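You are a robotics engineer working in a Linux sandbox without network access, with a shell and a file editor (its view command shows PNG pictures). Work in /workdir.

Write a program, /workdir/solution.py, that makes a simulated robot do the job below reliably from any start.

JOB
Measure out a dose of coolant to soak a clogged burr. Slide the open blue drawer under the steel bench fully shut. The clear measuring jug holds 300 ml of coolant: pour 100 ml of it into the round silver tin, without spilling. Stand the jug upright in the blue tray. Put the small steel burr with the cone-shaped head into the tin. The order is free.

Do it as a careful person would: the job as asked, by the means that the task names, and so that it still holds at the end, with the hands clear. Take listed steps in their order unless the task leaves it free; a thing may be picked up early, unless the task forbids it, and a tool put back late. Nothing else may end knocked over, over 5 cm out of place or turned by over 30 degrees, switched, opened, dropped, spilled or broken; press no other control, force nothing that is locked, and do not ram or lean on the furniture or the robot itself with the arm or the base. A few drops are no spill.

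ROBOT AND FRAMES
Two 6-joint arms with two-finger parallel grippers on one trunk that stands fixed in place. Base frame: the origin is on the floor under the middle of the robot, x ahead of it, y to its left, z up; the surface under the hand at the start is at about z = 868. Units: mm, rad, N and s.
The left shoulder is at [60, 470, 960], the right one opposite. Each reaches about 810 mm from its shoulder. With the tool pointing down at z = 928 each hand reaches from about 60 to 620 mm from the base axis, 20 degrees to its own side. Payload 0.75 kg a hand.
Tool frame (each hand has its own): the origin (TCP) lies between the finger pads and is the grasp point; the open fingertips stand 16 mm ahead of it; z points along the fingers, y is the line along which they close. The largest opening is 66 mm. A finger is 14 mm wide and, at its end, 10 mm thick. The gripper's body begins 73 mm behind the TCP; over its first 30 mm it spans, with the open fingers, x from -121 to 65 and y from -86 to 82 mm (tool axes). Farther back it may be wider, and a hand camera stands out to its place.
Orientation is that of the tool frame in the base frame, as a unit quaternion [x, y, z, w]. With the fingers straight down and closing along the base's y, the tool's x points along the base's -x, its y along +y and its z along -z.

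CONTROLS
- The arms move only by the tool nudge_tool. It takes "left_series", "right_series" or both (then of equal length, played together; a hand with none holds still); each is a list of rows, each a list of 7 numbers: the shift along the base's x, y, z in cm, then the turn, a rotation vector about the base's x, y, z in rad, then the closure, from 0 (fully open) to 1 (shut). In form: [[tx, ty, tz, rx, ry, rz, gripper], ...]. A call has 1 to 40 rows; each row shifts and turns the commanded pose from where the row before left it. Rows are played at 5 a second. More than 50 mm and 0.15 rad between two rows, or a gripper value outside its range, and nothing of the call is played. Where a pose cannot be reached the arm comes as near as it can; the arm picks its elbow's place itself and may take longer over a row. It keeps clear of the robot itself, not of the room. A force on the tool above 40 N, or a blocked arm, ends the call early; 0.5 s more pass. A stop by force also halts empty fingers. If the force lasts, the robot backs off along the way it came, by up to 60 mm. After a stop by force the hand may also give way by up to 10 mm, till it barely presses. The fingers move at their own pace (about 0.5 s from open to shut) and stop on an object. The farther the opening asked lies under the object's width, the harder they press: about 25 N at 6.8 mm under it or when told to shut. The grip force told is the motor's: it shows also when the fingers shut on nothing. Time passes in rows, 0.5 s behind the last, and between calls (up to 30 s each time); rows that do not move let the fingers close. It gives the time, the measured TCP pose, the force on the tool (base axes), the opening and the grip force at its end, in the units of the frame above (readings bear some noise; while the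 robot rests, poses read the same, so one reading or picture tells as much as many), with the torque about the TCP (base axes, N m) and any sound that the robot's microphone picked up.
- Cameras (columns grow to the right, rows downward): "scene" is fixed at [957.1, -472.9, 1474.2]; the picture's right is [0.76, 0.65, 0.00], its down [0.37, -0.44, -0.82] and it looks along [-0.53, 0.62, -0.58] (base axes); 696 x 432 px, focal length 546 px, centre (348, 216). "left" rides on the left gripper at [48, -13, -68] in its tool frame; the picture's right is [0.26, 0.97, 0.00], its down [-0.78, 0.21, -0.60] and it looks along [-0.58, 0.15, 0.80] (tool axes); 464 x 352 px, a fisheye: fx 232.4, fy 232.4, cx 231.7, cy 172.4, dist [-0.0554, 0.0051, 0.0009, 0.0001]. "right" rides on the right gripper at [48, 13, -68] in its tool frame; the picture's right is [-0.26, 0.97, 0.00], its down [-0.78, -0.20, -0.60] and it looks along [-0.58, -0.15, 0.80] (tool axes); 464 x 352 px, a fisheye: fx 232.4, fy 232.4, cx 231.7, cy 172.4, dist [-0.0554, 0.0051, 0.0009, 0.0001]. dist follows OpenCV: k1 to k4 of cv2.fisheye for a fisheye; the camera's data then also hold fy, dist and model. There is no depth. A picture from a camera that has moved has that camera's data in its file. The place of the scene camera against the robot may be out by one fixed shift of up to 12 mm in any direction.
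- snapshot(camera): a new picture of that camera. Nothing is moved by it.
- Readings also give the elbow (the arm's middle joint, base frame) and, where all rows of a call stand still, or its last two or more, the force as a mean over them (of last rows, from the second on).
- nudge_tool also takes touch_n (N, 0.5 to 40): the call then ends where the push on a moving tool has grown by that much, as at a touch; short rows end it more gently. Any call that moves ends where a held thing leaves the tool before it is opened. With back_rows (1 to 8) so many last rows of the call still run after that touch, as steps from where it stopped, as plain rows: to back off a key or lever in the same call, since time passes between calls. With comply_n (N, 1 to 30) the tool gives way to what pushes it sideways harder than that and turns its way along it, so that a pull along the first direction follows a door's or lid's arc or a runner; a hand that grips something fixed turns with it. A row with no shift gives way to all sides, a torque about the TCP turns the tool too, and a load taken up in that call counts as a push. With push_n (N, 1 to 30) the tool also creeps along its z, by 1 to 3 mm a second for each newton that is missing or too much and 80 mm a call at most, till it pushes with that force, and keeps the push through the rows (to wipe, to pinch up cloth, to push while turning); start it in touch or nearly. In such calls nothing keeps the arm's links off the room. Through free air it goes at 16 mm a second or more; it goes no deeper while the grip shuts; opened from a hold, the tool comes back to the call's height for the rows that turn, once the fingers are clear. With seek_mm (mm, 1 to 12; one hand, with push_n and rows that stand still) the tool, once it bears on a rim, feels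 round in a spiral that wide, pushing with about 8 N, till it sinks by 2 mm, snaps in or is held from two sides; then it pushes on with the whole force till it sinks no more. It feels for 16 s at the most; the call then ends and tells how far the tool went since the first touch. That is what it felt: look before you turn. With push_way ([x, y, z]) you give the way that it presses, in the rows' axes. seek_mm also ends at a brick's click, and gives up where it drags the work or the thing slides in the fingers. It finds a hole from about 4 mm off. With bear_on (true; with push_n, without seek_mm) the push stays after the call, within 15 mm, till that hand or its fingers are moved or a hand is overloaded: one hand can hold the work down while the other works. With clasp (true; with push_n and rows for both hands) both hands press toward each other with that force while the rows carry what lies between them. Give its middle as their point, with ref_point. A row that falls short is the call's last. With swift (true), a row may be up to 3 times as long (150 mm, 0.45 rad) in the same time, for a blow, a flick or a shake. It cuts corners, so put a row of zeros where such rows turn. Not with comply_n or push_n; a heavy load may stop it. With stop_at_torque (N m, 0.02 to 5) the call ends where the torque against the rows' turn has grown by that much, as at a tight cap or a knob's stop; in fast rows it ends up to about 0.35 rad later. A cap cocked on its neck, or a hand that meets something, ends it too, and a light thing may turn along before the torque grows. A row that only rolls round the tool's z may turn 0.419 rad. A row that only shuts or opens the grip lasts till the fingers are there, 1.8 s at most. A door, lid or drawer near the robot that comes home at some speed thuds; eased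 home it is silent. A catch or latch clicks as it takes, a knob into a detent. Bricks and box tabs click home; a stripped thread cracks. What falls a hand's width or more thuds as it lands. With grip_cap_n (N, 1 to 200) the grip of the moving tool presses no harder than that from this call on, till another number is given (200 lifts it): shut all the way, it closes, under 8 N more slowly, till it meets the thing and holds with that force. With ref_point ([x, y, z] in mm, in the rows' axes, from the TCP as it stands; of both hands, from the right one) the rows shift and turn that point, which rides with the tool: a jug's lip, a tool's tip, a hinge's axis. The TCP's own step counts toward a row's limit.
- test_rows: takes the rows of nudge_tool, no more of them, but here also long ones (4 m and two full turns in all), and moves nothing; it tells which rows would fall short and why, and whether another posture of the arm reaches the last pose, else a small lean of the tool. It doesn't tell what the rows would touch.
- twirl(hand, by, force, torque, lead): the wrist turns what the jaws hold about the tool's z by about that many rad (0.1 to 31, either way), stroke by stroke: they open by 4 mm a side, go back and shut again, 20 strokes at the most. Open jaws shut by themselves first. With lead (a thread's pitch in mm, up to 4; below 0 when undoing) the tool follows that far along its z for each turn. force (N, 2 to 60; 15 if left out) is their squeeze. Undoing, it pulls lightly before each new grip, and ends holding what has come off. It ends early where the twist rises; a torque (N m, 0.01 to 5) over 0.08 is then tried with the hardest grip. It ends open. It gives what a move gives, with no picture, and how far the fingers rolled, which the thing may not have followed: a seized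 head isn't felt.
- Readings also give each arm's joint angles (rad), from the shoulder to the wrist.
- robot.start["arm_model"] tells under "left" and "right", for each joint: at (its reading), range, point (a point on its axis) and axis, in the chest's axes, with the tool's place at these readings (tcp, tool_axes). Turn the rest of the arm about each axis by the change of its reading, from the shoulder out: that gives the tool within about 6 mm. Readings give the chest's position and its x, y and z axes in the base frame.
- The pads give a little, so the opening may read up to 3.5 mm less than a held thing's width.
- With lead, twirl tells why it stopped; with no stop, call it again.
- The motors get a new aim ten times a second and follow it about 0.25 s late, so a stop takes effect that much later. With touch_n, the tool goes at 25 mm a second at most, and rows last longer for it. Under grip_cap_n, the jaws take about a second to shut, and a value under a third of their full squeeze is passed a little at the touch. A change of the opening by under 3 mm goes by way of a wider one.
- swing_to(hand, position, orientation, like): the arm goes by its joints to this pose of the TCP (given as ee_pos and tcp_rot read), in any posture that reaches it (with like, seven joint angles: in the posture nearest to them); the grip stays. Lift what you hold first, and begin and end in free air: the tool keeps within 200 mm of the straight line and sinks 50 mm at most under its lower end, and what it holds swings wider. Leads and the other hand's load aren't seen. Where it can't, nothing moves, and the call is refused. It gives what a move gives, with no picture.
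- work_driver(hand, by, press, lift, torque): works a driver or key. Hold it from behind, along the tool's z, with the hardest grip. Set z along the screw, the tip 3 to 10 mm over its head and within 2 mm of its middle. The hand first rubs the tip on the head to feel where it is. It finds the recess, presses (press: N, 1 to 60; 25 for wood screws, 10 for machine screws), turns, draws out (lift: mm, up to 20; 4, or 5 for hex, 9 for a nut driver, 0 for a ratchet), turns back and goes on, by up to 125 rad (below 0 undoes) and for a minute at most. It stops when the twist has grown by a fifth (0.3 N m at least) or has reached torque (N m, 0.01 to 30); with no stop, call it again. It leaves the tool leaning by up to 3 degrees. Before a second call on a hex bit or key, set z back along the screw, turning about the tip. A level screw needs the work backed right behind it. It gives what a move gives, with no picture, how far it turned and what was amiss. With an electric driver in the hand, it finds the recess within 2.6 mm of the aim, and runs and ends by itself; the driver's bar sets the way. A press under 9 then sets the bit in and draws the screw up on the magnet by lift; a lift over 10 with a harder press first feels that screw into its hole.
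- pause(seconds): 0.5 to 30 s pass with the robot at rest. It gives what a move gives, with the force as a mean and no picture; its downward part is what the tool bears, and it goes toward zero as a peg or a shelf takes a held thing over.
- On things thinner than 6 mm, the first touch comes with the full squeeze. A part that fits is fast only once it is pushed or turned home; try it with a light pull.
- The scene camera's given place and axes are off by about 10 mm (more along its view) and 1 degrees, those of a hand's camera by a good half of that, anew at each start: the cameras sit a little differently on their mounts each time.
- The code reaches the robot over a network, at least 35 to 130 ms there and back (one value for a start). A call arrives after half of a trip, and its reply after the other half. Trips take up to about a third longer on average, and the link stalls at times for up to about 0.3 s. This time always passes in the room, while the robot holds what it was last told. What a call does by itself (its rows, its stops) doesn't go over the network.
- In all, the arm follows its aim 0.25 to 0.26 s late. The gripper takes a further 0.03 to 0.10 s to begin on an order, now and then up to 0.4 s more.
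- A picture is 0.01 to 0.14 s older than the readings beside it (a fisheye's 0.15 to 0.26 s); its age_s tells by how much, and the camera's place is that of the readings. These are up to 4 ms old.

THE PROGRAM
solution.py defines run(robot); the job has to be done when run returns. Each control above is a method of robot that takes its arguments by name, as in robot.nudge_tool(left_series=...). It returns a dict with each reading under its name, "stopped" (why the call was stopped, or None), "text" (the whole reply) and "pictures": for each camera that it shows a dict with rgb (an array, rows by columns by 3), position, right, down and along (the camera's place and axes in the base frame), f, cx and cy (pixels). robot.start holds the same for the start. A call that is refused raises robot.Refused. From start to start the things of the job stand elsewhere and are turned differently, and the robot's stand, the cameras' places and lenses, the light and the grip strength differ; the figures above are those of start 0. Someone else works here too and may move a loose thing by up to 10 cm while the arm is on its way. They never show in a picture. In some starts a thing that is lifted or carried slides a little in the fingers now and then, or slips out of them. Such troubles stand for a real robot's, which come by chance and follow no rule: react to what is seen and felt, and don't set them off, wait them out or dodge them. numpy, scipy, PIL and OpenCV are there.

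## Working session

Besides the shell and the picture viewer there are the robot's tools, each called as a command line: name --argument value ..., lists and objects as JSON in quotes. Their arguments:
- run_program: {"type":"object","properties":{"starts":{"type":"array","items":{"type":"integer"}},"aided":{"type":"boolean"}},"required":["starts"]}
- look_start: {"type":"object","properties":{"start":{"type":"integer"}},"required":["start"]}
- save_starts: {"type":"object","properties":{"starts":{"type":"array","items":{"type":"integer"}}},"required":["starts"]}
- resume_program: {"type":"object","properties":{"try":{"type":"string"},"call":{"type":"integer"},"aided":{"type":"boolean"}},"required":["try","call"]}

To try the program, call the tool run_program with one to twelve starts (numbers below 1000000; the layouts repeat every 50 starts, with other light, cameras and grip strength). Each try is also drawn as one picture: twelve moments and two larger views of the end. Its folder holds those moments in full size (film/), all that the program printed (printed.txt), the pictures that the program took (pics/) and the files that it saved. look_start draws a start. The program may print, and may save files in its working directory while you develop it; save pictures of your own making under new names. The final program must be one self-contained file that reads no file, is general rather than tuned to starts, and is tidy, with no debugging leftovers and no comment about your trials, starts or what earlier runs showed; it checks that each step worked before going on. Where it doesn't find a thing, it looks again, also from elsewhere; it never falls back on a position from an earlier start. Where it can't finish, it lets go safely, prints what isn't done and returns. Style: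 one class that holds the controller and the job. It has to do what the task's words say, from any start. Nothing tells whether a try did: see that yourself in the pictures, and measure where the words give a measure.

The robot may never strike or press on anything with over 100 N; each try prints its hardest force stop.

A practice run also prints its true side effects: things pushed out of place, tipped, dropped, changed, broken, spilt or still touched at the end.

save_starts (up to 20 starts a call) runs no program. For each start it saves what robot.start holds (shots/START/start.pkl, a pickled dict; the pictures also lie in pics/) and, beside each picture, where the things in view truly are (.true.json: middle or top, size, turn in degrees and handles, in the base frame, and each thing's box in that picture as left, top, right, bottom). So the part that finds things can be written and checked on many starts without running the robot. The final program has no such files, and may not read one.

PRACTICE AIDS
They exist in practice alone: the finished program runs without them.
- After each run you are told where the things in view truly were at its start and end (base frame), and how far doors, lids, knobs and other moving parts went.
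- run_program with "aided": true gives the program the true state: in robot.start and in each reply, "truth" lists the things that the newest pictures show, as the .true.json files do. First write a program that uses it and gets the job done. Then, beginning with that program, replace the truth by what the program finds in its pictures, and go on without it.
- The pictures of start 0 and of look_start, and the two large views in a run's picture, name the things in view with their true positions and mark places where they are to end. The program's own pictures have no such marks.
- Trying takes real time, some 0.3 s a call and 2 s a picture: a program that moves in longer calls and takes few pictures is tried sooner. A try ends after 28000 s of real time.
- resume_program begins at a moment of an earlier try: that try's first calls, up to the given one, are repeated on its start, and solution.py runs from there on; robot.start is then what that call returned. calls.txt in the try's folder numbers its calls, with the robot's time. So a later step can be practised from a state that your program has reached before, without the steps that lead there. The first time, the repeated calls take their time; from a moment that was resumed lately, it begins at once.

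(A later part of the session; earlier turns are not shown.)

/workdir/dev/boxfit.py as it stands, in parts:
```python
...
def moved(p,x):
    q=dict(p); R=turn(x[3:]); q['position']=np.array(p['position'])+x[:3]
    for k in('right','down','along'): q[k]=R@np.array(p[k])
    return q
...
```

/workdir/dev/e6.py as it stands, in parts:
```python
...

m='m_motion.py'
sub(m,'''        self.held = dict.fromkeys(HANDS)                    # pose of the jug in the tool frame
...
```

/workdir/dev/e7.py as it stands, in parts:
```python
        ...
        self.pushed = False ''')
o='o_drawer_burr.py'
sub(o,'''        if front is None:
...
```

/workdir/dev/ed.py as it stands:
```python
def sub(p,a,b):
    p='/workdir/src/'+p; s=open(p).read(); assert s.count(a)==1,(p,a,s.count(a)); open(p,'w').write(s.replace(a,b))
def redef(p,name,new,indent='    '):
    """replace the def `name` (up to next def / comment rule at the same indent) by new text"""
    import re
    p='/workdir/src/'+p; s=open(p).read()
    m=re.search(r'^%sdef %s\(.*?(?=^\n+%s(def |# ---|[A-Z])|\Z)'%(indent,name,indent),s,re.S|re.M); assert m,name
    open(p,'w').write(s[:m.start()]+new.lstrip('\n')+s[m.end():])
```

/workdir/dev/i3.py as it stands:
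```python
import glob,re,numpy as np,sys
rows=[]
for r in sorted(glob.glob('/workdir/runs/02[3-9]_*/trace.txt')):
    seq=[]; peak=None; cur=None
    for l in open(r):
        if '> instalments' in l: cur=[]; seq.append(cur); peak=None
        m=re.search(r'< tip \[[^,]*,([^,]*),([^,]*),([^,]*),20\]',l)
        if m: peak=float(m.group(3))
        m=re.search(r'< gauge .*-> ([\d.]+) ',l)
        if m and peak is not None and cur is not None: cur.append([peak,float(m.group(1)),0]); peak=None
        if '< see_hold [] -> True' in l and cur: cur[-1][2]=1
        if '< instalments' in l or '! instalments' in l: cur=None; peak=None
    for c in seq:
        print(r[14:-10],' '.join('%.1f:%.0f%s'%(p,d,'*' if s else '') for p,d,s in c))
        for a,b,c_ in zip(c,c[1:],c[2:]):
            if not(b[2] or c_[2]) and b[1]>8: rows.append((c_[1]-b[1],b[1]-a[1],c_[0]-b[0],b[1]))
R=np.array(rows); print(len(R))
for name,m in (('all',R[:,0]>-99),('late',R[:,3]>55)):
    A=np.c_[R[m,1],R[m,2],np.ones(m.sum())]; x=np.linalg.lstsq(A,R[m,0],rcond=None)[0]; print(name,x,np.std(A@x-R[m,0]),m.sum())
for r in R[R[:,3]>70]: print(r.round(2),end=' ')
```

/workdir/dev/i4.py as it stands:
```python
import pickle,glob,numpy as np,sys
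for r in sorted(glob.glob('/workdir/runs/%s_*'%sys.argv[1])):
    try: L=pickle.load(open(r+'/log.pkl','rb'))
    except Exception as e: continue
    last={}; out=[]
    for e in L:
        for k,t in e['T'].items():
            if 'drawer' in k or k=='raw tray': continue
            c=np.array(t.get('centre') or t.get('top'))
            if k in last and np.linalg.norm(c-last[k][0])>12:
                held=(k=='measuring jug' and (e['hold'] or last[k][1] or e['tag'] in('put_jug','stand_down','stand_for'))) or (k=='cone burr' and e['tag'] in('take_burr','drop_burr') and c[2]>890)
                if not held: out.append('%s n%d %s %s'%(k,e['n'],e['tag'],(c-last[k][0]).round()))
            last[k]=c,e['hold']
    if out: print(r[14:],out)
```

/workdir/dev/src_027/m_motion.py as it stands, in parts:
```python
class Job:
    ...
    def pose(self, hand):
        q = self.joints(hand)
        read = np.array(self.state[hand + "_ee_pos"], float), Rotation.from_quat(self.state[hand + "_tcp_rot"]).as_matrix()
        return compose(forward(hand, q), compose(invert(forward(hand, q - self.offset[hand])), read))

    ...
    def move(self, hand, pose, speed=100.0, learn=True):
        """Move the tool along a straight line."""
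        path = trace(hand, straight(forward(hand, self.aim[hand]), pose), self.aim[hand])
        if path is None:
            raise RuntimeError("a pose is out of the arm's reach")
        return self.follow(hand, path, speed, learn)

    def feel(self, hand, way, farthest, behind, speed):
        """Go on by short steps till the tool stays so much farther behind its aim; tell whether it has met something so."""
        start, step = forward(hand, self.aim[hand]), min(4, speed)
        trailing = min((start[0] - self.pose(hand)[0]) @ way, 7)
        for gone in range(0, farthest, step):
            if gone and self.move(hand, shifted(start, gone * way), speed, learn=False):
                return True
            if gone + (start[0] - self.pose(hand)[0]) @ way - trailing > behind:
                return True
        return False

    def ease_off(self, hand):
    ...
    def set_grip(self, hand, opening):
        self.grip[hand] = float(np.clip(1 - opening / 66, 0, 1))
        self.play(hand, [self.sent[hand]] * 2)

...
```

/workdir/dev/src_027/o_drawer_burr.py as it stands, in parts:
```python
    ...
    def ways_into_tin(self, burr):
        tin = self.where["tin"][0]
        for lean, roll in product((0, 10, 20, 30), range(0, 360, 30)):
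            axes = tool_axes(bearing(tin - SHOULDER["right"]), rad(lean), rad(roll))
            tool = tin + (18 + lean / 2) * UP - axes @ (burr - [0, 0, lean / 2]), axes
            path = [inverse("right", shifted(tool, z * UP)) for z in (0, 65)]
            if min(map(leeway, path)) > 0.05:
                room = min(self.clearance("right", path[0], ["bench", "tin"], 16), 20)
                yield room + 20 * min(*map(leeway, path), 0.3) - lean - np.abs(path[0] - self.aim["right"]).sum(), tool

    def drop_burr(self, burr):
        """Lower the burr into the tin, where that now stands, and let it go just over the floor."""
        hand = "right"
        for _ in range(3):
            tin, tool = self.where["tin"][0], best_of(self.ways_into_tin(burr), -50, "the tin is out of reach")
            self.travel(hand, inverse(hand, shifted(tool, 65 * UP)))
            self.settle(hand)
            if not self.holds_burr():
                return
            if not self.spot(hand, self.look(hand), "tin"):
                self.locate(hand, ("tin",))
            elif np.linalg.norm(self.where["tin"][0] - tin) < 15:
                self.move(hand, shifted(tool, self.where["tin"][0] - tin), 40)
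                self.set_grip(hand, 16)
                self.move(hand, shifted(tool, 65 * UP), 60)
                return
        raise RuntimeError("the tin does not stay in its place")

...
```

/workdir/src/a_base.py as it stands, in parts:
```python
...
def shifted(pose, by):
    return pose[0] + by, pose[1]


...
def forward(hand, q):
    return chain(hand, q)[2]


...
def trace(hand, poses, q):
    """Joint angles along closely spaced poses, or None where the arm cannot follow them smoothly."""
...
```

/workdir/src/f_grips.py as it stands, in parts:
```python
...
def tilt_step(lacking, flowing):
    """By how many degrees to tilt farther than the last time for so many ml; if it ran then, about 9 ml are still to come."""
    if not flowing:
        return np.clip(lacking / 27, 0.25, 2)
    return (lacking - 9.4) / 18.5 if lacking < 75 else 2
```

```bash
cd /workdir/dev; cat > e_tmp.py <<'EOF'
from ed import *
redef('m_motion.py','feel','''
    def feel(self, hand, way, farthest, behind, speed):
        """Go on by short steps till the tool stays so much farther behind its aim; tell whether it has met something so."""
        start, step, lags = forward(hand, self.aim[hand]), min(4, speed), []
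        for gone in range(step, farthest, step):
            stopped = self.move(hand, shifted(start, gone * way), speed, learn=False)
            lags.append(gone + (start[0] - self.pose(hand)[0]) @ way)
            if stopped or lags[-1] > min(lags[0], 7) + behind:
                return True
        return False
''')
sub('o_drawer_burr.py','axes @ (burr - [0, 0, lean / 2]), axes','axes @ (burr * [0.6, 0.6, 1] - [0, 0, lean / 2]), axes')
sub('o_drawer_burr.py','self.set_grip(hand, 16)','self.set_grip(hand, 13)')
EOF
python e_tmp.py; cd ..; dev/build.sh dev/dbg.py dev/p5.py
rm -rf dev/src_028; cp -r src dev/src_028
```

```text
1814 solution.py
```

run_program --starts '[21,22,23,25,26,27,28,29,30,31,32,33]' --aided true

```text
start 21: the program ran to its end; ended at 468 s after 268 calls; force stops 0; side effects: none; picture: runs/028_start21/film.png
truly, at the start (base frame, mm): left bench drawer middle [441.0, 250.0, 780.0], slid to 60.0 (shut 0.0, open 360.0); measuring jug middle [479.0, -2.0, 952.0], turned 175.0 degrees; offcut tin middle [408.0, -160.0, 905.0], turned 145.0 degrees; raw tray top [596.0, 258.0, 884.0], turned 17.0 degrees; cone burr middle [463.0, -250.0, 885.0], turned -90.0 degrees; hex key middle [390.0, 120.0, 751.0], turned -90.0 degrees; blue parts tray middle [596.0, 258.0, 900.0], turned 17.0 degrees
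truly, at the end (base frame, mm): left bench drawer middle [501.0, 250.0, 780.0], slid to -0.0 (shut 0.0, open 360.0); measuring jug middle [596.0, 253.0, 956.0], turned 178.0 degrees; offcut tin middle [409.0, -160.0, 905.0], turned 145.0 degrees; raw tray top [596.0, 258.0, 884.0], turned 17.0 degrees; blue parts tray middle [596.0, 258.0, 900.0], turned 17.0 degrees; right bench drawer middle [500.0, -610.0, 780.0], slid to 0.0 (shut 0.0, open 360.0); plug gauge middle [670.0, -425.0, 887.0], turned -70.0 degrees
truly, parts that move: left bench drawer slides from 0 (shut) to 360 (open) mm: 60 at the start, -0 to 60 on the way, -0 at the end; right bench drawer slides from 0 (shut) to 360 (open) mm: 0 at the start, 0 to 0 on the way, 0 at the end; bleed button slides from 0 (shut) to 4 (open) mm: -0 at the start, -0 to -0 on the way, -0 at the end
Done; the tin holds about 107 ml.
239 trace lines; calls 268 pics 73 real 1122 s

start 22: the program ran to its end; ended at 414 s after 250 calls; force stops 0; side effects: jug is still touched; picture: runs/028_start22/film.png
truly, at the start (base frame, mm): left bench drawer middle [491.0, 200.0, 780.0], slid to 60.0 (shut 0.0, open 360.0); measuring jug middle [534.0, -29.0, 952.0], turned 150.0 degrees; offcut tin middle [490.0, -214.0, 905.0], turned -179.0 degrees; raw tray top [650.0, 316.0, 884.0], turned 121.0 degrees; cone burr middle [513.0, -300.0, 885.0], turned -90.0 degrees; hex key middle [440.0, 70.0, 751.0], turned -90.0 degrees
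truly, at the end (base frame, mm): left bench drawer middle [551.0, 200.0, 780.0], slid to -0.0 (shut 0.0, open 360.0); measuring jug middle [731.0, -64.0, 1015.0], turned -150.0 degrees; offcut tin middle [492.0, -213.0, 905.0], turned -179.0 degrees; raw tray top [650.0, 316.0, 884.0], turned 121.0 degrees; index card middle [715.0, -220.0, 881.0], turned -96.0 degrees; raw casting middle [975.0, -200.0, 903.0], turned -82.0 degrees; hex key middle [870.0, -350.0, 883.0], turned 10.0 degrees; plug gauge middle [720.0, -475.0, 887.0], turned -70.0 degrees; blue parts tray middle [650.0, 316.0, 900.0], turned 121.0 degrees
truly, parts that move: left bench drawer slides from 0 (shut) to 360 (open) mm: 60 at the start, -0 to 60 on the way, -0 at the end; right bench drawer slides from 0 (shut) to 360 (open) mm: 0 at the start, 0 to 0 on the way, 0 at the end
Trouble in trying to pour the dose: the jug has slid far in the fingers
Trouble in trying to stand the jug in the tray: the jug has turned far in the fingers
Trouble in trying to stand the jug in the tray: a pose is out of the arm's reach
Trouble in trying to stand the jug in the tray: a pose is out of the arm's reach
Trouble in trying to stand the jug in the tray: a pose is out of the arm's reach
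Trouble in trying to stand the jug in the tray: a pose is out of the arm's reach
Trouble in trying to stand the jug in the tray: a pose is out of the arm's reach
Trouble in trying to stand the jug in the tray: a pose is out of the arm's reach
Trouble in trying to clear the hands: a pose is out of the arm's reach
Trouble in trying to clear the hands: a pose is out of the arm's reach
Trouble in trying to clear the hands: a pose is out of the arm's reach
Not done: stand the jug in the tray; clear the hands
278 trace lines; calls 250 pics 59 real 1093 s

start 23: the program ran to its end; ended at 457 s after 277 calls; force stops 0; side effects: none; picture: runs/028_start23/film.png
truly, at the start (base frame, mm): left bench drawer middle [441.0, 200.0, 780.0], slid to 60.0 (shut 0.0, open 360.0); measuring jug middle [425.0, -57.0, 952.0], turned 163.0 degrees; offcut tin middle [545.0, -221.0, 905.0], turned -33.0 degrees; raw tray top [664.0, 325.0, 884.0], turned -62.0 degrees; cone burr middle [463.0, -300.0, 885.0], turned -90.0 degrees; hex key middle [390.0, 70.0, 751.0], turned -90.0 degrees
truly, at the end (base frame, mm): left bench drawer middle [501.0, 200.0, 780.0], slid to -0.0 (shut 0.0, open 360.0); measuring jug middle [667.0, 321.0, 956.0], turned 155.0 degrees; offcut tin middle [545.0, -221.0, 905.0], turned -33.0 degrees; raw tray top [664.0, 325.0, 884.0], turned -62.0 degrees; plug gauge middle [670.0, -475.0, 887.0], turned -70.0 degrees; blue parts tray middle [664.0, 325.0, 900.0], turned -62.0 degrees
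truly, parts that move: left bench drawer slides from 0 (shut) to 360 (open) mm: 60 at the start, -0 to 60 on the way, -0 at the end; right bench drawer slides from 0 (shut) to 360 (open) mm: 0 at the start, 0 to 0 on the way, 0 at the end; bleed button slides from 0 (shut) to 4 (open) mm: -0 at the start, -0 to -0 on the way, -0 at the end; pressure knob turns from 0 (shut) to 160 (open) degrees: 120 at the start, 120 to 120 on the way, 120 at the end; main air valve turns from 0 (shut) to 90 (open) degrees: 0 at the start, 0 to 0 on the way, 0 at the end
Done; the tin holds about 105 ml.
230 trace lines; calls 277 pics 86 real 1204 s

start 25: the program ran to its end; ended at 977 s after 647 calls; force stops 0; side effects: none; picture: runs/028_start25/film.png
truly, at the start (base frame, mm): left bench drawer middle [491.0, 200.0, 780.0], slid to 60.0 (shut 0.0, open 360.0); measuring jug middle [489.0, -60.0, 952.0], turned 155.0 degrees; offcut tin middle [515.0, -230.0, 905.0], turned 170.0 degrees; raw tray top [566.0, 292.0, 884.0], turned 130.0 degrees; cone burr middle [513.0, -300.0, 885.0], turned -90.0 degrees; hex key middle [440.0, 70.0, 751.0], turned -90.0 degrees; blue parts tray middle [566.0, 292.0, 900.0], turned 130.0 degrees
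truly, at the end (base frame, mm): left bench drawer middle [551.0, 200.0, 780.0], slid to -0.0 (shut 0.0, open 360.0); measuring jug middle [560.0, 298.0, 956.0], turned 140.0 degrees; offcut tin middle [515.0, -230.0, 905.0], turned 170.0 degrees; raw tray top [566.0, 292.0, 884.0], turned 130.0 degrees; cone burr middle [513.0, -300.0, 885.0], turned -90.0 degrees; blue parts tray middle [566.0, 292.0, 900.0], turned 130.0 degrees
truly, parts that move: left bench drawer slides from 0 (shut) to 360 (open) mm: 60 at the start, -0 to 60 on the way, -0 at the end; right bench drawer slides from 0 (shut) to 360 (open) mm: 0 at the start, 0 to 0 on the way, 0 at the end
Trouble in trying to put the burr into the tin: the burr could not be got into the tin
Trouble in trying to put the burr into the tin: the burr could not be got into the tin
Trouble in trying to put the burr into the tin: the burr could not be got into the tin
Not done: put the burr into the tin
520 trace lines; calls 647 pics 167 real 1441 s

start 26: the program ran to its end; ended at 502 s after 279 calls; force stops 0; side effects: none; picture: runs/028_start26/film.png
truly, at the start (base frame, mm): left bench drawer middle [491.0, 200.0, 780.0], slid to 60.0 (shut 0.0, open 360.0); measuring jug middle [535.0, -41.0, 952.0], turned 99.0 degrees; offcut tin middle [537.0, -210.0, 905.0], turned -149.0 degrees; raw tray top [676.0, 290.0, 884.0], turned -96.0 degrees; cone burr middle [513.0, -300.0, 885.0], turned -90.0 degrees; hex key middle [440.0, 70.0, 751.0], turned -90.0 degrees
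truly, at the end (base frame, mm): left bench drawer middle [551.0, 200.0, 780.0], slid to -0.0 (shut 0.0, open 360.0); measuring jug middle [666.0, 216.0, 956.0], turned 113.0 degrees; offcut tin middle [537.0, -211.0, 905.0], turned -149.0 degrees; raw tray top [676.0, 290.0, 884.0], turned -96.0 degrees
truly, parts that move: left bench drawer slides from 0 (shut) to 360 (open) mm: 60 at the start, 0 to 60 on the way, -0 at the end; right bench drawer slides from 0 (shut) to 360 (open) mm: 0 at the start, 0 to 0 on the way, 0 at the end; bleed button slides from 0 (shut) to 4 (open) mm: -0 at the start, -0 to -0 on the way, -0 at the end; pressure knob turns from 0 (shut) to 160 (open) degrees: 120 at the start, 120 to 120 on the way, 120 at the end; main air valve turns from 0 (shut) to 90 (open) degrees: 0 at the start, 0 to 0 on the way, 0 at the end
Done; the tin holds about 104 ml.
242 trace lines; calls 279 pics 81 real 1182 s

start 27: the program ran to its end; ended at 519 s after 304 calls; force stops 0; side effects: none; picture: runs/028_start27/film.png
truly, at the start (base frame, mm): left bench drawer middle [441.0, 100.0, 780.0], slid to 60.0 (shut 0.0, open 360.0); measuring jug middle [461.0, -121.0, 952.0], turned -2.0 degrees; offcut tin middle [559.0, -391.0, 905.0], turned 6.0 degrees; raw tray top [589.0, 215.0, 884.0], turned -70.0 degrees; cone burr middle [463.0, -400.0, 885.0], turned -90.0 degrees; blue parts tray middle [589.0, 215.0, 900.0], turned -70.0 degrees; hex key middle [390.0, -30.0, 751.0], turned -90.0 degrees
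truly, at the end (base frame, mm): left bench drawer middle [501.0, 100.0, 780.0], slid to -0.0 (shut 0.0, open 360.0); measuring jug middle [609.0, 186.0, 956.0], turned 130.0 degrees; offcut tin middle [559.0, -389.0, 905.0], turned 6.0 degrees; raw tray top [593.0, 217.0, 884.0], turned -69.0 degrees; blue parts tray middle [593.0, 217.0, 900.0], turned -69.0 degrees
truly, parts that move: left bench drawer slides from 0 (shut) to 360 (open) mm: 60 at the start, -0 to 60 on the way, -0 at the end; right bench drawer slides from 0 (shut) to 360 (open) mm: 0 at the start, 0 to 0 on the way, 0 at the end; bleed button slides from 0 (shut) to 4 (open) mm: -0 at the start, -0 to -0 on the way, -0 at the end; main air valve turns from 0 (shut) to 90 (open) degrees: 0 at the start, 0 to 0 on the way, 0 at the end; pressure knob turns from 0 (shut) to 160 (open) degrees: 120 at the start, 120 to 120 on the way, 120 at the end
Done; the tin holds about 96 ml.
272 trace lines; calls 304 pics 87 real 1197 s

start 28: the program ran to its end; ended at 434 s after 268 calls; force stops 0; side effects: none; picture: runs/028_start28/film.png
truly, at the start (base frame, mm): left bench drawer middle [491.0, 200.0, 780.0], slid to 60.0 (shut 0.0, open 360.0); measuring jug middle [499.0, -66.0, 952.0], turned -176.0 degrees; offcut tin middle [591.0, -222.0, 905.0], turned -72.0 degrees; raw tray top [605.0, 277.0, 884.0], turned -118.0 degrees; cone burr middle [513.0, -300.0, 885.0], turned -90.0 degrees; hex key middle [440.0, 70.0, 751.0], turned -90.0 degrees
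truly, at the end (base frame, mm): left bench drawer middle [551.0, 200.0, 780.0], slid to -0.0 (shut 0.0, open 360.0); measuring jug middle [578.0, 232.0, 956.0], turned -149.0 degrees; offcut tin middle [603.0, -283.0, 905.0], turned -69.0 degrees; raw tray top [605.0, 277.0, 884.0], turned -118.0 degrees; blue parts tray middle [605.0, 277.0, 900.0], turned -118.0 degrees
truly, parts that move: left bench drawer slides from 0 (shut) to 360 (open) mm: 60 at the start, -0 to 60 on the way, -0 at the end; right bench drawer slides from 0 (shut) to 360 (open) mm: 0 at the start, 0 to 0 on the way, 0 at the end
Done; the tin holds about 106 ml.
231 trace lines; calls 268 pics 85 real 1153 s

start 29: the program ran to its end; ended at 549 s after 310 calls; force stops 0; side effects: none; picture: runs/028_start29/film.png
truly, at the start (base frame, mm): left bench drawer middle [491.0, 200.0, 780.0], slid to 60.0 (shut 0.0, open 360.0); measuring jug middle [493.0, -38.0, 952.0], turned 89.0 degrees; offcut tin middle [599.0, -228.0, 905.0], turned 105.0 degrees; raw tray top [575.0, 323.0, 884.0], turned 112.0 degrees; cone burr middle [513.0, -300.0, 885.0], turned -90.0 degrees; hex key middle [440.0, 70.0, 751.0], turned -90.0 degrees; blue parts tray middle [575.0, 323.0, 900.0], turned 112.0 degrees
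truly, at the end (base frame, mm): left bench drawer middle [551.0, 200.0, 780.0], slid to -0.0 (shut 0.0, open 360.0); measuring jug middle [590.0, 296.0, 956.0], turned 124.0 degrees; offcut tin middle [584.0, -174.0, 905.0], turned 98.0 degrees; raw tray top [575.0, 323.0, 884.0], turned 112.0 degrees; blue parts tray middle [575.0, 323.0, 900.0], turned 112.0 degrees
truly, parts that move: left bench drawer slides from 0 (shut) to 360 (open) mm: 60 at the start, -0 to 60 on the way, -0 at the end; right bench drawer slides from 0 (shut) to 360 (open) mm: 0 at the start, 0 to 0 on the way, 0 at the end
Done; the tin holds about 104 ml.
261 trace lines; calls 310 pics 91 real 1305 s

start 30: the program ran to its end; ended at 577 s after 337 calls; force stops 0; side effects: none; picture: runs/028_start30/film.png
truly, at the start (base frame, mm): left bench drawer middle [441.0, 200.0, 780.0], slid to 60.0 (shut 0.0, open 360.0); measuring jug middle [533.0, -46.0, 952.0], turned 136.0 degrees; offcut tin middle [558.0, -230.0, 905.0], turned 9.0 degrees; raw tray top [561.0, 399.0, 884.0], turned 155.0 degrees; cone burr middle [463.0, -300.0, 885.0], turned -90.0 degrees; hex key middle [390.0, 70.0, 751.0], turned -90.0 degrees
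truly, at the end (base frame, mm): left bench drawer middle [501.0, 200.0, 780.0], slid to -0.0 (shut 0.0, open 360.0); measuring jug middle [563.0, 403.0, 956.0], turned 155.0 degrees; offcut tin middle [558.0, -230.0, 905.0], turned 9.0 degrees; raw tray top [561.0, 399.0, 884.0], turned 155.0 degrees; blue parts tray middle [561.0, 399.0, 900.0], turned 155.0 degrees; plug gauge middle [670.0, -475.0, 887.0], turned -70.0 degrees
truly, parts that move: left bench drawer slides from 0 (shut) to 360 (open) mm: 60 at the start, -0 to 60 on the way, -0 at the end; right bench drawer slides from 0 (shut) to 360 (open) mm: 0 at the start, 0 to 0 on the way, 0 at the end; near spindle switch turns from 0 (shut) to 80 (open) degrees: 0 at the start, 0 to 0 on the way, 0 at the end
Trouble in trying to stand the jug in the tray: the jug could not be carried
Trouble in trying to stand the jug in the tray: the jug has slid far in the fingers
Done; the tin holds about 101 ml.
311 trace lines; calls 337 pics 101 real 1253 s

start 31: the program ran to its end; ended at 641 s after 362 calls; force stops 0; side effects: none; picture: runs/028_start31/film.png
truly, at the start (base frame, mm): left bench drawer middle [441.0, 200.0, 780.0], slid to 60.0 (shut 0.0, open 360.0); measuring jug middle [475.0, -27.0, 952.0], turned 22.0 degrees; offcut tin middle [528.0, -203.0, 905.0], turned 165.0 degrees; raw tray top [660.0, 340.0, 884.0], turned 81.0 degrees; cone burr middle [463.0, -300.0, 885.0], turned -90.0 degrees; hex key middle [390.0, 70.0, 751.0], turned -90.0 degrees
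truly, at the end (base frame, mm): left bench drawer middle [501.0, 200.0, 780.0], slid to -0.0 (shut 0.0, open 360.0); measuring jug middle [653.0, 262.0, 956.0], turned 120.0 degrees; offcut tin middle [528.0, -203.0, 905.0], turned 165.0 degrees; raw tray top [660.0, 340.0, 884.0], turned 81.0 degrees; blue parts tray middle [660.0, 340.0, 900.0], turned 81.0 degrees; plug gauge middle [670.0, -475.0, 887.0], turned -70.0 degrees; right bench drawer middle [500.0, -660.0, 780.0], slid to 0.0 (shut 0.0, open 360.0)
truly, parts that move: left bench drawer slides from 0 (shut) to 360 (open) mm: 60 at the start, -0 to 60 on the way, -0 at the end; right bench drawer slides from 0 (shut) to 360 (open) mm: 0 at the start, 0 to 0 on the way, 0 at the end; near spindle switch turns from 0 (shut) to 80 (open) degrees: 0 at the start, 0 to 0 on the way, 0 at the end; bleed button slides from 0 (shut) to 4 (open) mm: -0 at the start, -0 to -0 on the way, -0 at the end; pressure knob turns from 0 (shut) to 160 (open) degrees: 120 at the start, 120 to 120 on the way, 120 at the end; main air valve turns from 0 (shut) to 90 (open) degrees: 0 at the start, 0 to 0 on the way, 0 at the end
Trouble in trying to stand the jug in the tray: the jug has turned far in the fingers
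Trouble in trying to stand the jug in the tray: the left hand found no place to look from
Trouble in trying to stand the jug in the tray: the jug could not be carried
Done; the tin holds about 96 ml.
330 trace lines; calls 362 pics 105 real 1502 s

start 32: the program ran to its end; ended at 426 s after 260 calls; force stops 0; side effects: none; picture: runs/028_start32/film.png
truly, at the start (base frame, mm): left bench drawer middle [491.0, 200.0, 780.0], slid to 60.0 (shut 0.0, open 360.0); measuring jug middle [516.0, -114.0, 952.0], turned -175.0 degrees; offcut tin middle [623.0, -293.0, 905.0], turned -93.0 degrees; raw tray top [578.0, 282.0, 884.0], turned 27.0 degrees; cone burr middle [513.0, -300.0, 885.0], turned -90.0 degrees; hex key middle [440.0, 70.0, 751.0], turned -90.0 degrees; blue parts tray middle [578.0, 282.0, 900.0], turned 27.0 degrees
truly, at the end (base frame, mm): left bench drawer middle [551.0, 200.0, 780.0], slid to -0.0 (shut 0.0, open 360.0); measuring jug middle [576.0, 277.0, 956.0], turned 180.0 degrees; offcut tin middle [623.0, -294.0, 905.0], turned -93.0 degrees; raw tray top [578.0, 282.0, 884.0], turned 27.0 degrees; blue parts tray middle [578.0, 282.0, 900.0], turned 27.0 degrees
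truly, parts that move: left bench drawer slides from 0 (shut) to 360 (open) mm: 60 at the start, -0 to 60 on the way, -0 at the end; right bench drawer slides from 0 (shut) to 360 (open) mm: 0 at the start, 0 to 0 on the way, 0 at the end; near spindle switch turns from 0 (shut) to 80 (open) degrees: 0 at the start, 0 to 0 on the way, 0 at the end
Done; the tin holds about 96 ml.
223 trace lines; calls 260 pics 80 real 1093 s

start 33: the program ran to its end; ended at 406 s after 245 calls; force stops 0; side effects: none; picture: runs/028_start33/film.png
truly, at the start (base frame, mm): left bench drawer middle [491.0, 200.0, 780.0], slid to 60.0 (shut 0.0, open 360.0); measuring jug middle [555.0, -74.0, 952.0], turned 177.0 degrees; offcut tin middle [492.0, -211.0, 905.0], turned 12.0 degrees; raw tray top [619.0, 200.0, 884.0], turned -12.0 degrees; cone burr middle [513.0, -300.0, 885.0], turned -90.0 degrees; hex key middle [440.0, 70.0, 751.0], turned -90.0 degrees; blue parts tray middle [619.0, 200.0, 900.0], turned -12.0 degrees
truly, at the end (base frame, mm): left bench drawer middle [551.0, 200.0, 780.0], slid to -0.0 (shut 0.0, open 360.0); measuring jug middle [617.0, 194.0, 956.0], turned 178.0 degrees; offcut tin middle [492.0, -211.0, 905.0], turned 13.0 degrees; raw tray top [619.0, 200.0, 884.0], turned -12.0 degrees
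truly, parts that move: left bench drawer slides from 0 (shut) to 360 (open) mm: 60 at the start, -0 to 60 on the way, -0 at the end; right bench drawer slides from 0 (shut) to 360 (open) mm: 0 at the start, 0 to 0 on the way, 0 at the end
Done; the tin holds about 104 ml.
214 trace lines; calls 245 pics 74 real 1104 s
```

```bash
cd /workdir/runs; cat > ../dev/cut.sh <<'EOF'
#!/bin/sh
# usage: cut.sh run from to [width]
awk -v a=$2 -v b=$3 '$1>=a&&$1<=b' /workdir/runs/$1/trace.txt | sed -E 's/ tilt/ t/g; s/ -> None//; s/the jug has//; s/in the fingers//; s/\[ +/[/g; s/  +/ /g; s/\.0([],])/\1/g; s/\. / /g; s/\.\]/]/g' | cut -c1-${4:-200}
EOF
chmod +x ../dev/cut.sh; n=$(grep -m1 '! see_hold' 028_start22/trace.txt | awk '{print $1}'); ../dev/cut.sh 028_start22 $((n-14)) 250 | grep -v -E "set_grip|,20\] p=" | head -75
```

```text
107 181.8 < release [([517 -50 880] yaw-156 t0.0)] TRUE [503, -44, 952] y-168.0 t0 f880.0
107 181.8 < stand_down 
107 181.8 < stand_for 
110 185.9 < spot [right,view,jug] -> True 
110 185.9 < spot [right,view,tin] -> True 
110 185.9 locate jug [-2.5 -2.3 0 ] 0 tin [1.1 -0.3 0 ] tray [10 -6] 2 off [-1.3 -0.3 0.5 3 -0.2 -0.7] [-0.9 -0 -0.5 1.8 0.6 -0.3]
110 185.9 < locate [right,[jug,tin]] None
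110 185.9 < best_grip [right] -> [right,griph50/0] 
111 186.9 > take_jug [right,griph50/0]
113 191.5 < last_look [right] -> ([523 -42 880] yaw-169 t0.2) 
115 194.1 < reach [right,[1 0.4 1.6 -1 0.8 1.4],60] p=[432 -59 970] e=[-1 1 -1] r=[-0.1 -0.1 0.2] w=66.0 F=[-10.2, -13.6, -0.4] q3=92
116 196.4 < reach [right,[1 0.5 1.5 -1 0.7 1.4],30] p=[463 -53 946] e=[-0 -0 0] r=[-0.1 -0.1 -0 ] w=66.0 F=[-11.2, -13.9, 1.3] q3=88
118 197.8 < see_hold [] -> True sc=0.61 slid d=[3.9 -0.6 -0.3] r=[-0.1 -0.4 -0.6] est [522 -41 953] ([536 -39 881] yaw-167 t0.6) w=22.0 b=11.2 q3=88 F=[-8.9, -10.8, 1.3] TRUE [514, -40, 953] y-166.0 t
118 197.8 < take_jug sc=0.61 slid d=[3.9 -0.6 -0.3] r=[-0.1 -0.4 -0.6] est [522 -41 953] ([536 -39 881] yaw-167 t0.6) w=22.0 b=11.2 q3=88 F=[-8.9, -10.8, 1.3] TRUE [514, -40, 953] y-166.0 t0 f880.0
119 199.2 > carry [([512 -334 880] yaw-83 t0.0)]
121 200.8 ! see_hold slid far sc=0.67 slid d=[4.2 -1.9 40.7] r=[0.5 -0 0.2] est [526 -42 954] ([540 -38 881] yaw-168 t1.5) w=22.0 b=11.1 q3=86 F=[-2.9, -4.2, -11.9] TRUE [519, -41, 953] y-168.0 t1 f88
121 200.8 ! carry slid far 
121 200.8 ! pour_dose slid far 
121 200.8 > recover []
123 202.8 > stand_down []
124 203.6 < move [right,([467 -53 986] yaw-169 t128.9),40] p=[467 -52 988] e=[1 1 1] r=[-0.2 -0.5 0.5] w=22.0 F=[1.6, 4, -4.8]
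124 203.6 > put_jug [([539 -38 880] yaw-168 t0.0)]
125 204.8 < move [right,([468 -50 988] yaw-168 t130.0),30] p=[469 -50 988] e=[1 1 0] r=[-0.3 -0.4 0.3] w=22.0 F=[-11.3, -18.5, -5.8]
132 212.4 < reach [right,[1 0.3 1.5 -0.9 0.8 1.3],50] p=[440 -57 1004] e=[-1 -2 -5] r=[-0.5 0.4 -0.2] w=65.4 F=[11.3, 16, -1.8] q3=87
133 214.2 < reach [right,[1.1 0.3 1.6 -0.9 0.9 1.3],50] p=[410 -62 1035] e=[0 -1 1] r=[0.3 0 -0.2] w=65.4 F=[10.2, 16.2, -0.1] q3=90
134 215.1 < release [([539 -38 880] yaw-168 t0.0)] TRUE [524, -36, 952] y-168.0 t0 f880.0
134 215.1 < put_jug TRUE [524, -36, 952] y-168.0 t0 f880.0
134 215.1 < stand_down 
134 215.1 < recover 
134 215.1 > pour_dose []
137 220.6 < spot [right,view,jug] -> True 
137 220.6 < spot [right,view,tin] -> True 
137 220.6 locate jug [3.5 2.4 0 ] 0 tin [1.4 0.1 0 ] tray [10 -6] 2 off [-1.3 -0.3 0.5 3 -0.2 -0.7] [-0.9 -0.1 -0.4 1.8 0.4 -0.3]
137 220.6 < locate [right,[jug,tin]] None
137 220.6 < best_grip [right] -> [right,griph50/0] 
138 221.6 > take_jug [right,griph50/0]
140 226.5 < last_look [right] -> ([545 -33 880] yaw-168 t0.5) 
142 229.1 < reach [right,[1 0.4 1.5 -0.9 0.7 1.4],60] p=[454 -51 971] e=[-1 1 0] r=[0.3 0 0.2] w=65.4 F=[-8.9, -14, 0.9] q3=87
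143 231.5 < reach [right,[1 0.5 1.4 -0.9 0.7 1.4],30] p=[485 -45 945] e=[-0 1 -0] r=[0.3 0.1 0.1] w=65.9 F=[-12.8, -15.3, 1.2] q3=82
145 232.8 < see_hold [] -> True sc=0.61 slid d=[8.8 -1.2 -0.5] r=[-0.2 1.5 0.1] est [549 -32 952] ([560 -30 879] yaw-168 t1.5) w=21.7 b=11.7 q3=82 F=[-10.9, -12, 0.6] TRUE [539, -32, 952] y-167.0 t0 f
145 232.8 < take_jug sc=0.61 slid d=[8.8 -1.2 -0.5] r=[-0.2 1.5 0.1] est [549 -32 952] ([560 -30 879] yaw-168 t1.5) w=21.7 b=11.7 q3=82 F=[-10.9, -12, 0.6] TRUE [539, -32, 952] y-167.0 t0 f880.0
146 234.2 > carry [([513 -333 880] yaw-83 t0.0)]
148 235.8 < see_hold [] -> True sc=0.57 slid d=[1.5 -0.3 0.9] r=[0.1 5.2 0.1] est [548 -33 981] ([556 -31 908] yaw-168 t3.0) w=21.6 b=11.7 q3=80 F=[-1.5, -0.9, -15] TRUE [543, -33, 978] y-168.0 t4 f89
150 238.1 < see_hold [] -> False sc=0.58 slid d=[1.5 -0.3 0.9] r=[0.1 5.2 0.1] est [555 -29 984] ([569 -26 911] yaw-167 t0.9) w=21.6 b=11.7 q3=81 F=[0.3, 2.8, 2.9] TRUE [551, -29, 980] y-167.0 t0 f907
155 267.0 < see_hold [] -> True sc=0.59 slid d=[1.7 -0.3 3.6] r=[0.1 11.5 0.1] est [608 -245 973] ([609 -239 900] yaw-114 t5.8) w=21.8 b=10.7 q3=88 F=[-19.9, -0.4, -5.5] TRUE [606, -245, 970] y-114.0 
157 269.5 < see_hold [] -> False sc=0.48 slid d=[1.7 -0.3 3.6] r=[0.1 11.5 0.1] est [611 -234 983] ([616 -222 911] yaw-114 t0.6) w=21.8 b=10.8 q3=89 F=[4.8, -0.4, 1.5] TRUE [610, -235, 980] y-114.0 t2
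159 275.1 < see_hold [] -> True sc=0.60 slid d=[1.4 -0.3 5.3] r=[0.2 14.6 -0 ] est [515 -347 982] ([513 -337 909] yaw-83 t2.2) w=21.8 b=10.2 q3=78 F=[22.2, -5, -7.5] TRUE [515, -347, 978] y-84.0 t3 f9
161 276.6 < see_hold [] -> False sc=0.61 slid d=[1.4 -0.3 5.3] r=[0.2 14.6 -0 ] est [513 -343 985] ([512 -329 912] yaw-83 t0.8) w=21.8 b=10.2 q3=79 F=[3.4, -0.6, 0.6] TRUE [514, -342, 982] y-84.0 t1 f
163 277.9 < see_hold [] -> False sc=0.60 slid d=[1.4 -0.3 5.3] r=[0.2 14.6 -0 ] est [514 -346 983] ([512 -332 910] yaw-83 t1.2) w=21.8 b=10.2 q3=78 F=[-20.6, 6.5, -5.5] TRUE [514, -346, 979] y-84.0 t2
163 277.9 < carry 
165 284.1 < spot [left,view,tin] -> True 
166 284.1 < gauge [([494 -215 877] yaw-0 t0.4)] -> 0.00 sc=0.60 slid d=[1.4 -0.3 5.3] r=[0.2 14.6 -0 ] est [515 -347 983] ([513 -333 911] yaw-83 t1.1) w=21.8 b=10.2 q3=78 F=[-12.9, 2.5, -4.3] TRUE [51
166 284.1 > instalments [1.76,0.07,([494 -215 877] yaw-0 t0.4)]
167 288.3 < tip [1.76,0.07,0,48,60] 
170 289.9 < gauge [([494 -215 877] yaw-0 t0.4)] -> 0.00 sc=0.60 slid d=[1.4 -0.3 5.3] r=[0.2 14.6 -0 ] est [512 -335 1008] ([521 -379 950] yaw-85 t48.1) w=21.8 b=9.7 q3=68 F=[15.7, 1, 1.2] TRUE [512, 
171 289.9 < see_hold [] -> False sc=0.79 slid d=[1.4 -0.3 5.3] r=[0.2 14.6 -0 ] est [512 -335 1008] ([521 -379 950] yaw-85 t48.1) w=21.8 b=9.7 q3=68 F=[15.7, 1, 1.2] TRUE [511, -335, 1005] y-85.0 t48 
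172 292.8 < tip [1.76,0.07,48,56.28,25] 
174 297.4 < tip [1.76,0.07,56.28,50.28,30] 
176 299.4 < gauge [([494 -215 877] yaw-0 t0.4)] -> 0.00 sc=0.79 slid d=[1.4 -0.3 5.3] r=[0.2 14.6 -0 ] est [509 -330 1004] ([518 -376 948] yaw-85 t49.7) w=21.8 b=9.7 q3=68 F=[6.4, 1.8, -0.7] TRUE [509
177 299.4 < see_hold [] -> False sc=0.78 slid d=[1.4 -0.3 5.3] r=[0.2 14.6 -0 ] est [509 -330 1004] ([518 -376 948] yaw-85 t49.7) w=21.8 b=9.7 q3=68 F=[6.4, 1.8, -0.7] TRUE [509, -331, 1002] y-85.0 t5
178 302.1 < tip [1.76,0.07,50.28,58.28,25] 
180 306.7 < tip [1.76,0.07,58.28,52.28,30] 
182 308.8 < gauge [([494 -215 877] yaw-0 t0.4)] -> 0.00 sc=0.78 slid d=[1.4 -0.3 5.3] r=[0.2 14.6 -0 ] est [511 -327 1004] ([521 -375 949] yaw-86 t51.9) w=21.8 b=9.7 q3=68 F=[11.4, 2.8, -1.5] TRUE [51
183 308.8 < see_hold [] -> False sc=0.77 slid d=[1.4 -0.3 5.3] r=[0.2 14.6 -0 ] est [511 -327 1004] ([521 -375 949] yaw-86 t51.9) w=21.8 b=9.7 q3=68 F=[11.4, 2.8, -1.5] TRUE [511, -328, 1001] y-86.0 t
184 311.7 < tip [1.76,0.07,52.28,60.28,25] 
186 316.5 < tip [1.76,0.07,60.28,54.28,30] 
188 318.5 < gauge [([494 -215 877] yaw-0 t0.4)] -> 11.25 sc=0.77 slid d=[1.4 -0.3 5.3] r=[0.2 14.6 -0 ] est [509 -326 1002] ([520 -377 949] yaw-86 t54.2) w=21.8 b=9.7 q3=67 F=[21.2, 4, 1.3] TRUE [509,
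189 318.5 < see_hold [] -> False sc=0.79 slid d=[1.4 -0.3 5.3] r=[0.2 14.6 -0 ] est [509 -326 1002] ([520 -377 949] yaw-86 t54.2) w=21.8 b=9.7 q3=67 F=[21.2, 4, 1.3] TRUE [509, -327, 1000] y-86.0 t54 
190 321.4 < tip [1.76,0.07,54.28,62.28,25] 
192 326.2 < tip [1.76,0.07,62.28,56.28,30] 
194 328.2 < gauge [([494 -215 877] yaw-0 t0.4)] -> 54.96 sc=0.79 slid d=[1.4 -0.3 5.3] r=[0.2 14.6 -0 ] est [510 -324 1002] ([521 -376 951] yaw-86 t56.2) w=21.8 b=9.7 q3=67 F=[18.2, 3.9, 1.1] TRUE [51
195 328.2 < see_hold [] -> False sc=0.78 slid d=[1.4 -0.3 5.3] r=[0.2 14.6 -0 ] est [510 -324 1002] ([521 -376 951] yaw-86 t56.2) w=21.8 b=9.7 q3=67 F=[18.2, 3.9, 1.1] TRUE [510, -325, 1000] y-87.0 t5
196 330.9 < tip [1.76,0.07,56.28,64.21,25] 
198 335.5 < tip [1.76,0.07,64.21,58.21,30] 
202 337.5 < gauge [([494 -215 877] yaw-0 t0.4)] -> 99.78 sc=0.78 slid d=[1.4 -0.3 5.3] r=[0.2 14.6 -0 ] est [509 -321 1001] ([520 -375 952] yaw-87 t58.2) w=21.7 b=9.7 q3=67 F=[21.8, 6.3, 3] TRUE [509,
```

```bash
cd /workdir/runs; awk '/> put_burr/{f=1} f{print; if(++n>44) exit}' 028_start25/trace.txt | sed -E 's/ tilt/ t/g; s/-> None//; s/  +/ /g' | cut -c1-165; grep survey 028_start25/trace.txt | cut -c1-250
```

```text
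 53 109.1 > put_burr []
 56 115.6 < burr_in [view,[ 532. -308. 880.],220] -> ([ 516. -298. 880.] yaw180 t0.0) 
 58 117.6 < burr_in [view,[ 516. -298. 880.],120] -> ([ 516. -296. 880.] yaw180 t0.0) 
 58 117.6 > take_burr [([ 516. -296. 880.] yaw180 t0.0)]
 64 123.7 < burr_in [view,[ 516. -296. 880.],30] -> ([ 516. -298. 880.] yaw180 t0.0) 
 65 125.2 < set_grip [right,24] p=[ 526. -340. 976.] e=[-1. -1. -1.] r=[-0.5 -0.1 -0.2] w=24.2 F=[19.4, 2.5, 0.7]
 67 128.1 < move [right,([ 526. -304. 930.] yaw-180 t156.0),60] p=[ 526. -304. 929.] e=[-0. 0. -1.] r=[ 0.1 -0.2 -0.1] w=24.2 F=[3.6, 1.0, 6.8]
 68 129.9 < move [right,([ 526. -304. 907.] yaw-180 t156.0),30] p=[ 527. -304. 907.] e=[1. 1. 1.] r=[0.1 0. 0.1] w=24.2 F=[3.3, 0.2, 6.5]
 69 131.0 < move [right,([ 526. -304. 903.] yaw-180 t156.0),15] p=[ 526. -304. 903.] e=[-1. 0. 1.] r=[0.1 0. 0. ] w=24.1 F=[8.0, 1.1, 11.5]
 70 132.0 < move [right,([ 526. -304. 899.] yaw-180 t156.0),15] p=[ 526. -304. 903.] e=[-0. 0. 5.] r=[ 0.3 -0.2 -0. ] w=23.9 F=[9.7, 0.6, 15.9]
 71 133.1 < move [right,([ 526. -304. 895.] yaw-180 t156.0),15] p=[ 526. -305. 903.] e=[-1. -0. 9.] r=[ 0.4 -0.6 -0.3] w=23.6 F=[7.7, 0.2, 19.3]
 73 135.2 < set_grip [right,0] p=[ 526. -306. 903.] e=[ 0. -1. -0.] r=[-0.3 -0. -0.2] w=0.1 F=[1.5, 0.3, -0.2]
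 74 136.4 < move [right,([ 526. -304. 920.] yaw-180 t156.0),40] p=[ 525. -307. 918.] e=[-2. -2. -2.] r=[-0.3 0.2 0. ] w=0.1 F=[-1.6, -0.2, -8.7]
 75 138.9 < move [right,([ 526. -341. 977.] yaw-180 t156.0),60] p=[ 527. -341. 978.] e=[1. 0. 1.] r=[0. 0. 0.1] w=0.1 F=[0.0, 0.8, -8.9]
 75 138.9 < take_burr 
 76 140.3 < set_grip [right,66] p=[ 528. -342. 980.] e=[ 2. -1. 3.] r=[-0.2 -0.2 0.2] w=66.0 F=[2.8, -0.4, -5.8]
 78 144.2 < spot [right,view,tin] -> True 
 80 145.6 < spot [right,view,tin] -> True 
 82 147.2 < spot [right,view,tin] -> True 
 82 147.2 < burr_lies_in_tin [] -> False 
 84 149.1 < burr_in [view,[ 516. -296. 880.],220] -> ([ 516. -296. 880.] yaw180 t0.0) 
 86 151.2 < burr_in [view,[ 516. -296. 880.],120] -> ([ 518. -296. 880.] yaw180 t0.0) 
 86 151.2 > take_burr [([ 518. -296. 880.] yaw180 t0.0)]
 91 158.6 < burr_in [view,[ 518. -296. 880.],30] -> ([ 516. -298. 880.] yaw180 t0.0) 
 92 160.1 < set_grip [right,24] p=[ 528. -341. 976.] e=[-0. -1. -0.] r=[-0.3 -0.3 0.2] w=24.5 F=[8.6, 1.8, -2.3]
 94 163.2 < move [right,([ 526. -304. 930.] yaw-180 t156.0),60] p=[ 528. -303. 930.] e=[1. 1. 0.] r=[ 0.2 -0.2 -0.4] w=24.5 F=[4.6, 0.0, 5.4]
 95 164.9 < move [right,([ 526. -304. 907.] yaw-180 t156.0),30] p=[ 526. -305. 907.] e=[-1. -0. 0.] r=[-0.1 -0.3 0. ] w=24.5 F=[3.4, 0.6, 6.3]
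 96 165.9 < move [right,([ 526. -304. 903.] yaw-180 t156.0),15] p=[ 527. -304. 904.] e=[0. 0. 1.] r=[ 0. 0.2 -0. ] w=24.5 F=[-10.0, -1.9, 1.8]
 97 167.0 < move [right,([ 526. -304. 899.] yaw-180 t156.0),15] p=[ 527. -304. 903.] e=[1. 0. 5.] r=[ 0.2 -0.2 0. ] w=23.8 F=[2.5, -1.4, 11.5]
 98 168.0 < move [right,([ 526. -304. 895.] yaw-180 t156.0),15] p=[ 528. -304. 903.] e=[1. 0. 9.] r=[ 0.3 -0.4 -0.2] w=23.9 F=[7.4, -1.5, 18.2]
100 170.2 < set_grip [right,0] p=[ 527. -304. 905.] e=[-0. 0. 3.] r=[0.1 0. 0.4] w=0.1 F=[-12.8, -1.8, -2.4]
101 171.5 < move [right,([ 526. -304. 920.] yaw-180 t156.0),40] p=[ 527. -306. 919.] e=[ 0. -1. -0.] r=[-0.1 0.4 0.5] w=0.1 F=[-1.5, 0.6, -9.1]
102 173.7 < move [right,([ 526. -341. 977.] yaw-180 t156.0),60] p=[ 527. -342. 977.] e=[ 0. -1. -0.] r=[-0.2 0. -0.2] w=0.1 F=[-1.0, 0.6, -9.2]
102 173.7 < take_burr 
103 175.2 < set_grip [right,66] p=[ 527. -343. 979.] e=[ 1. -1. 2.] r=[-0.3 -0.2 -0.2] w=66.2 F=[-2.1, 0.4, -8.7]
105 179.0 < spot [right,view,tin] -> True 
107 180.4 < spot [right,view,tin] -> True 
109 181.7 < spot [right,view,tin] -> True 
109 181.7 < burr_lies_in_tin [] -> False 
111 183.6 < burr_in [view,[ 518. -296. 880.],220] -> ([ 516. -296. 880.] yaw180 t0.0) 
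113 185.7 < burr_in [view,[ 516. -296. 880.],120] -> ([ 516. -296. 880.] yaw180 t0.0) 
113 185.7 > take_burr [([ 516. -296. 880.] yaw180 t0.0)]
116 191.3 < burr_in [view,[ 516. -296. 880.],30] -> ([ 516. -298. 880.] yaw180 t0.0) 
117 192.8 < set_grip [right,24] p=[ 527. -339. 978.] e=[1. 1. 1.] r=[0.3 0. 0.1] w=24.0 F=[-10.1, -1.9, 0.1]
119 195.7 < move [right,([ 526. -304. 930.] yaw-180 t156.0),60] p=[ 526. -305. 928.] e=[-0. -0. -1.] r=[ 0.1 0.1 -0.8] w=24.0 F=[2.1, -0.2, 4.9]
  0   0.0 > survey []
 21  41.3 survey jug [4.5 1.5 0. ] 1 tin [3.7 2.  0. ] tray [ 4. -2.] 2 off [-0.1 -0.3  0.3 -0.6 -0.4 -1.7] [-1.4 -0.  -0.1  4.2 -1.  -2. ]
 21  41.3 < survey  -> None None
```

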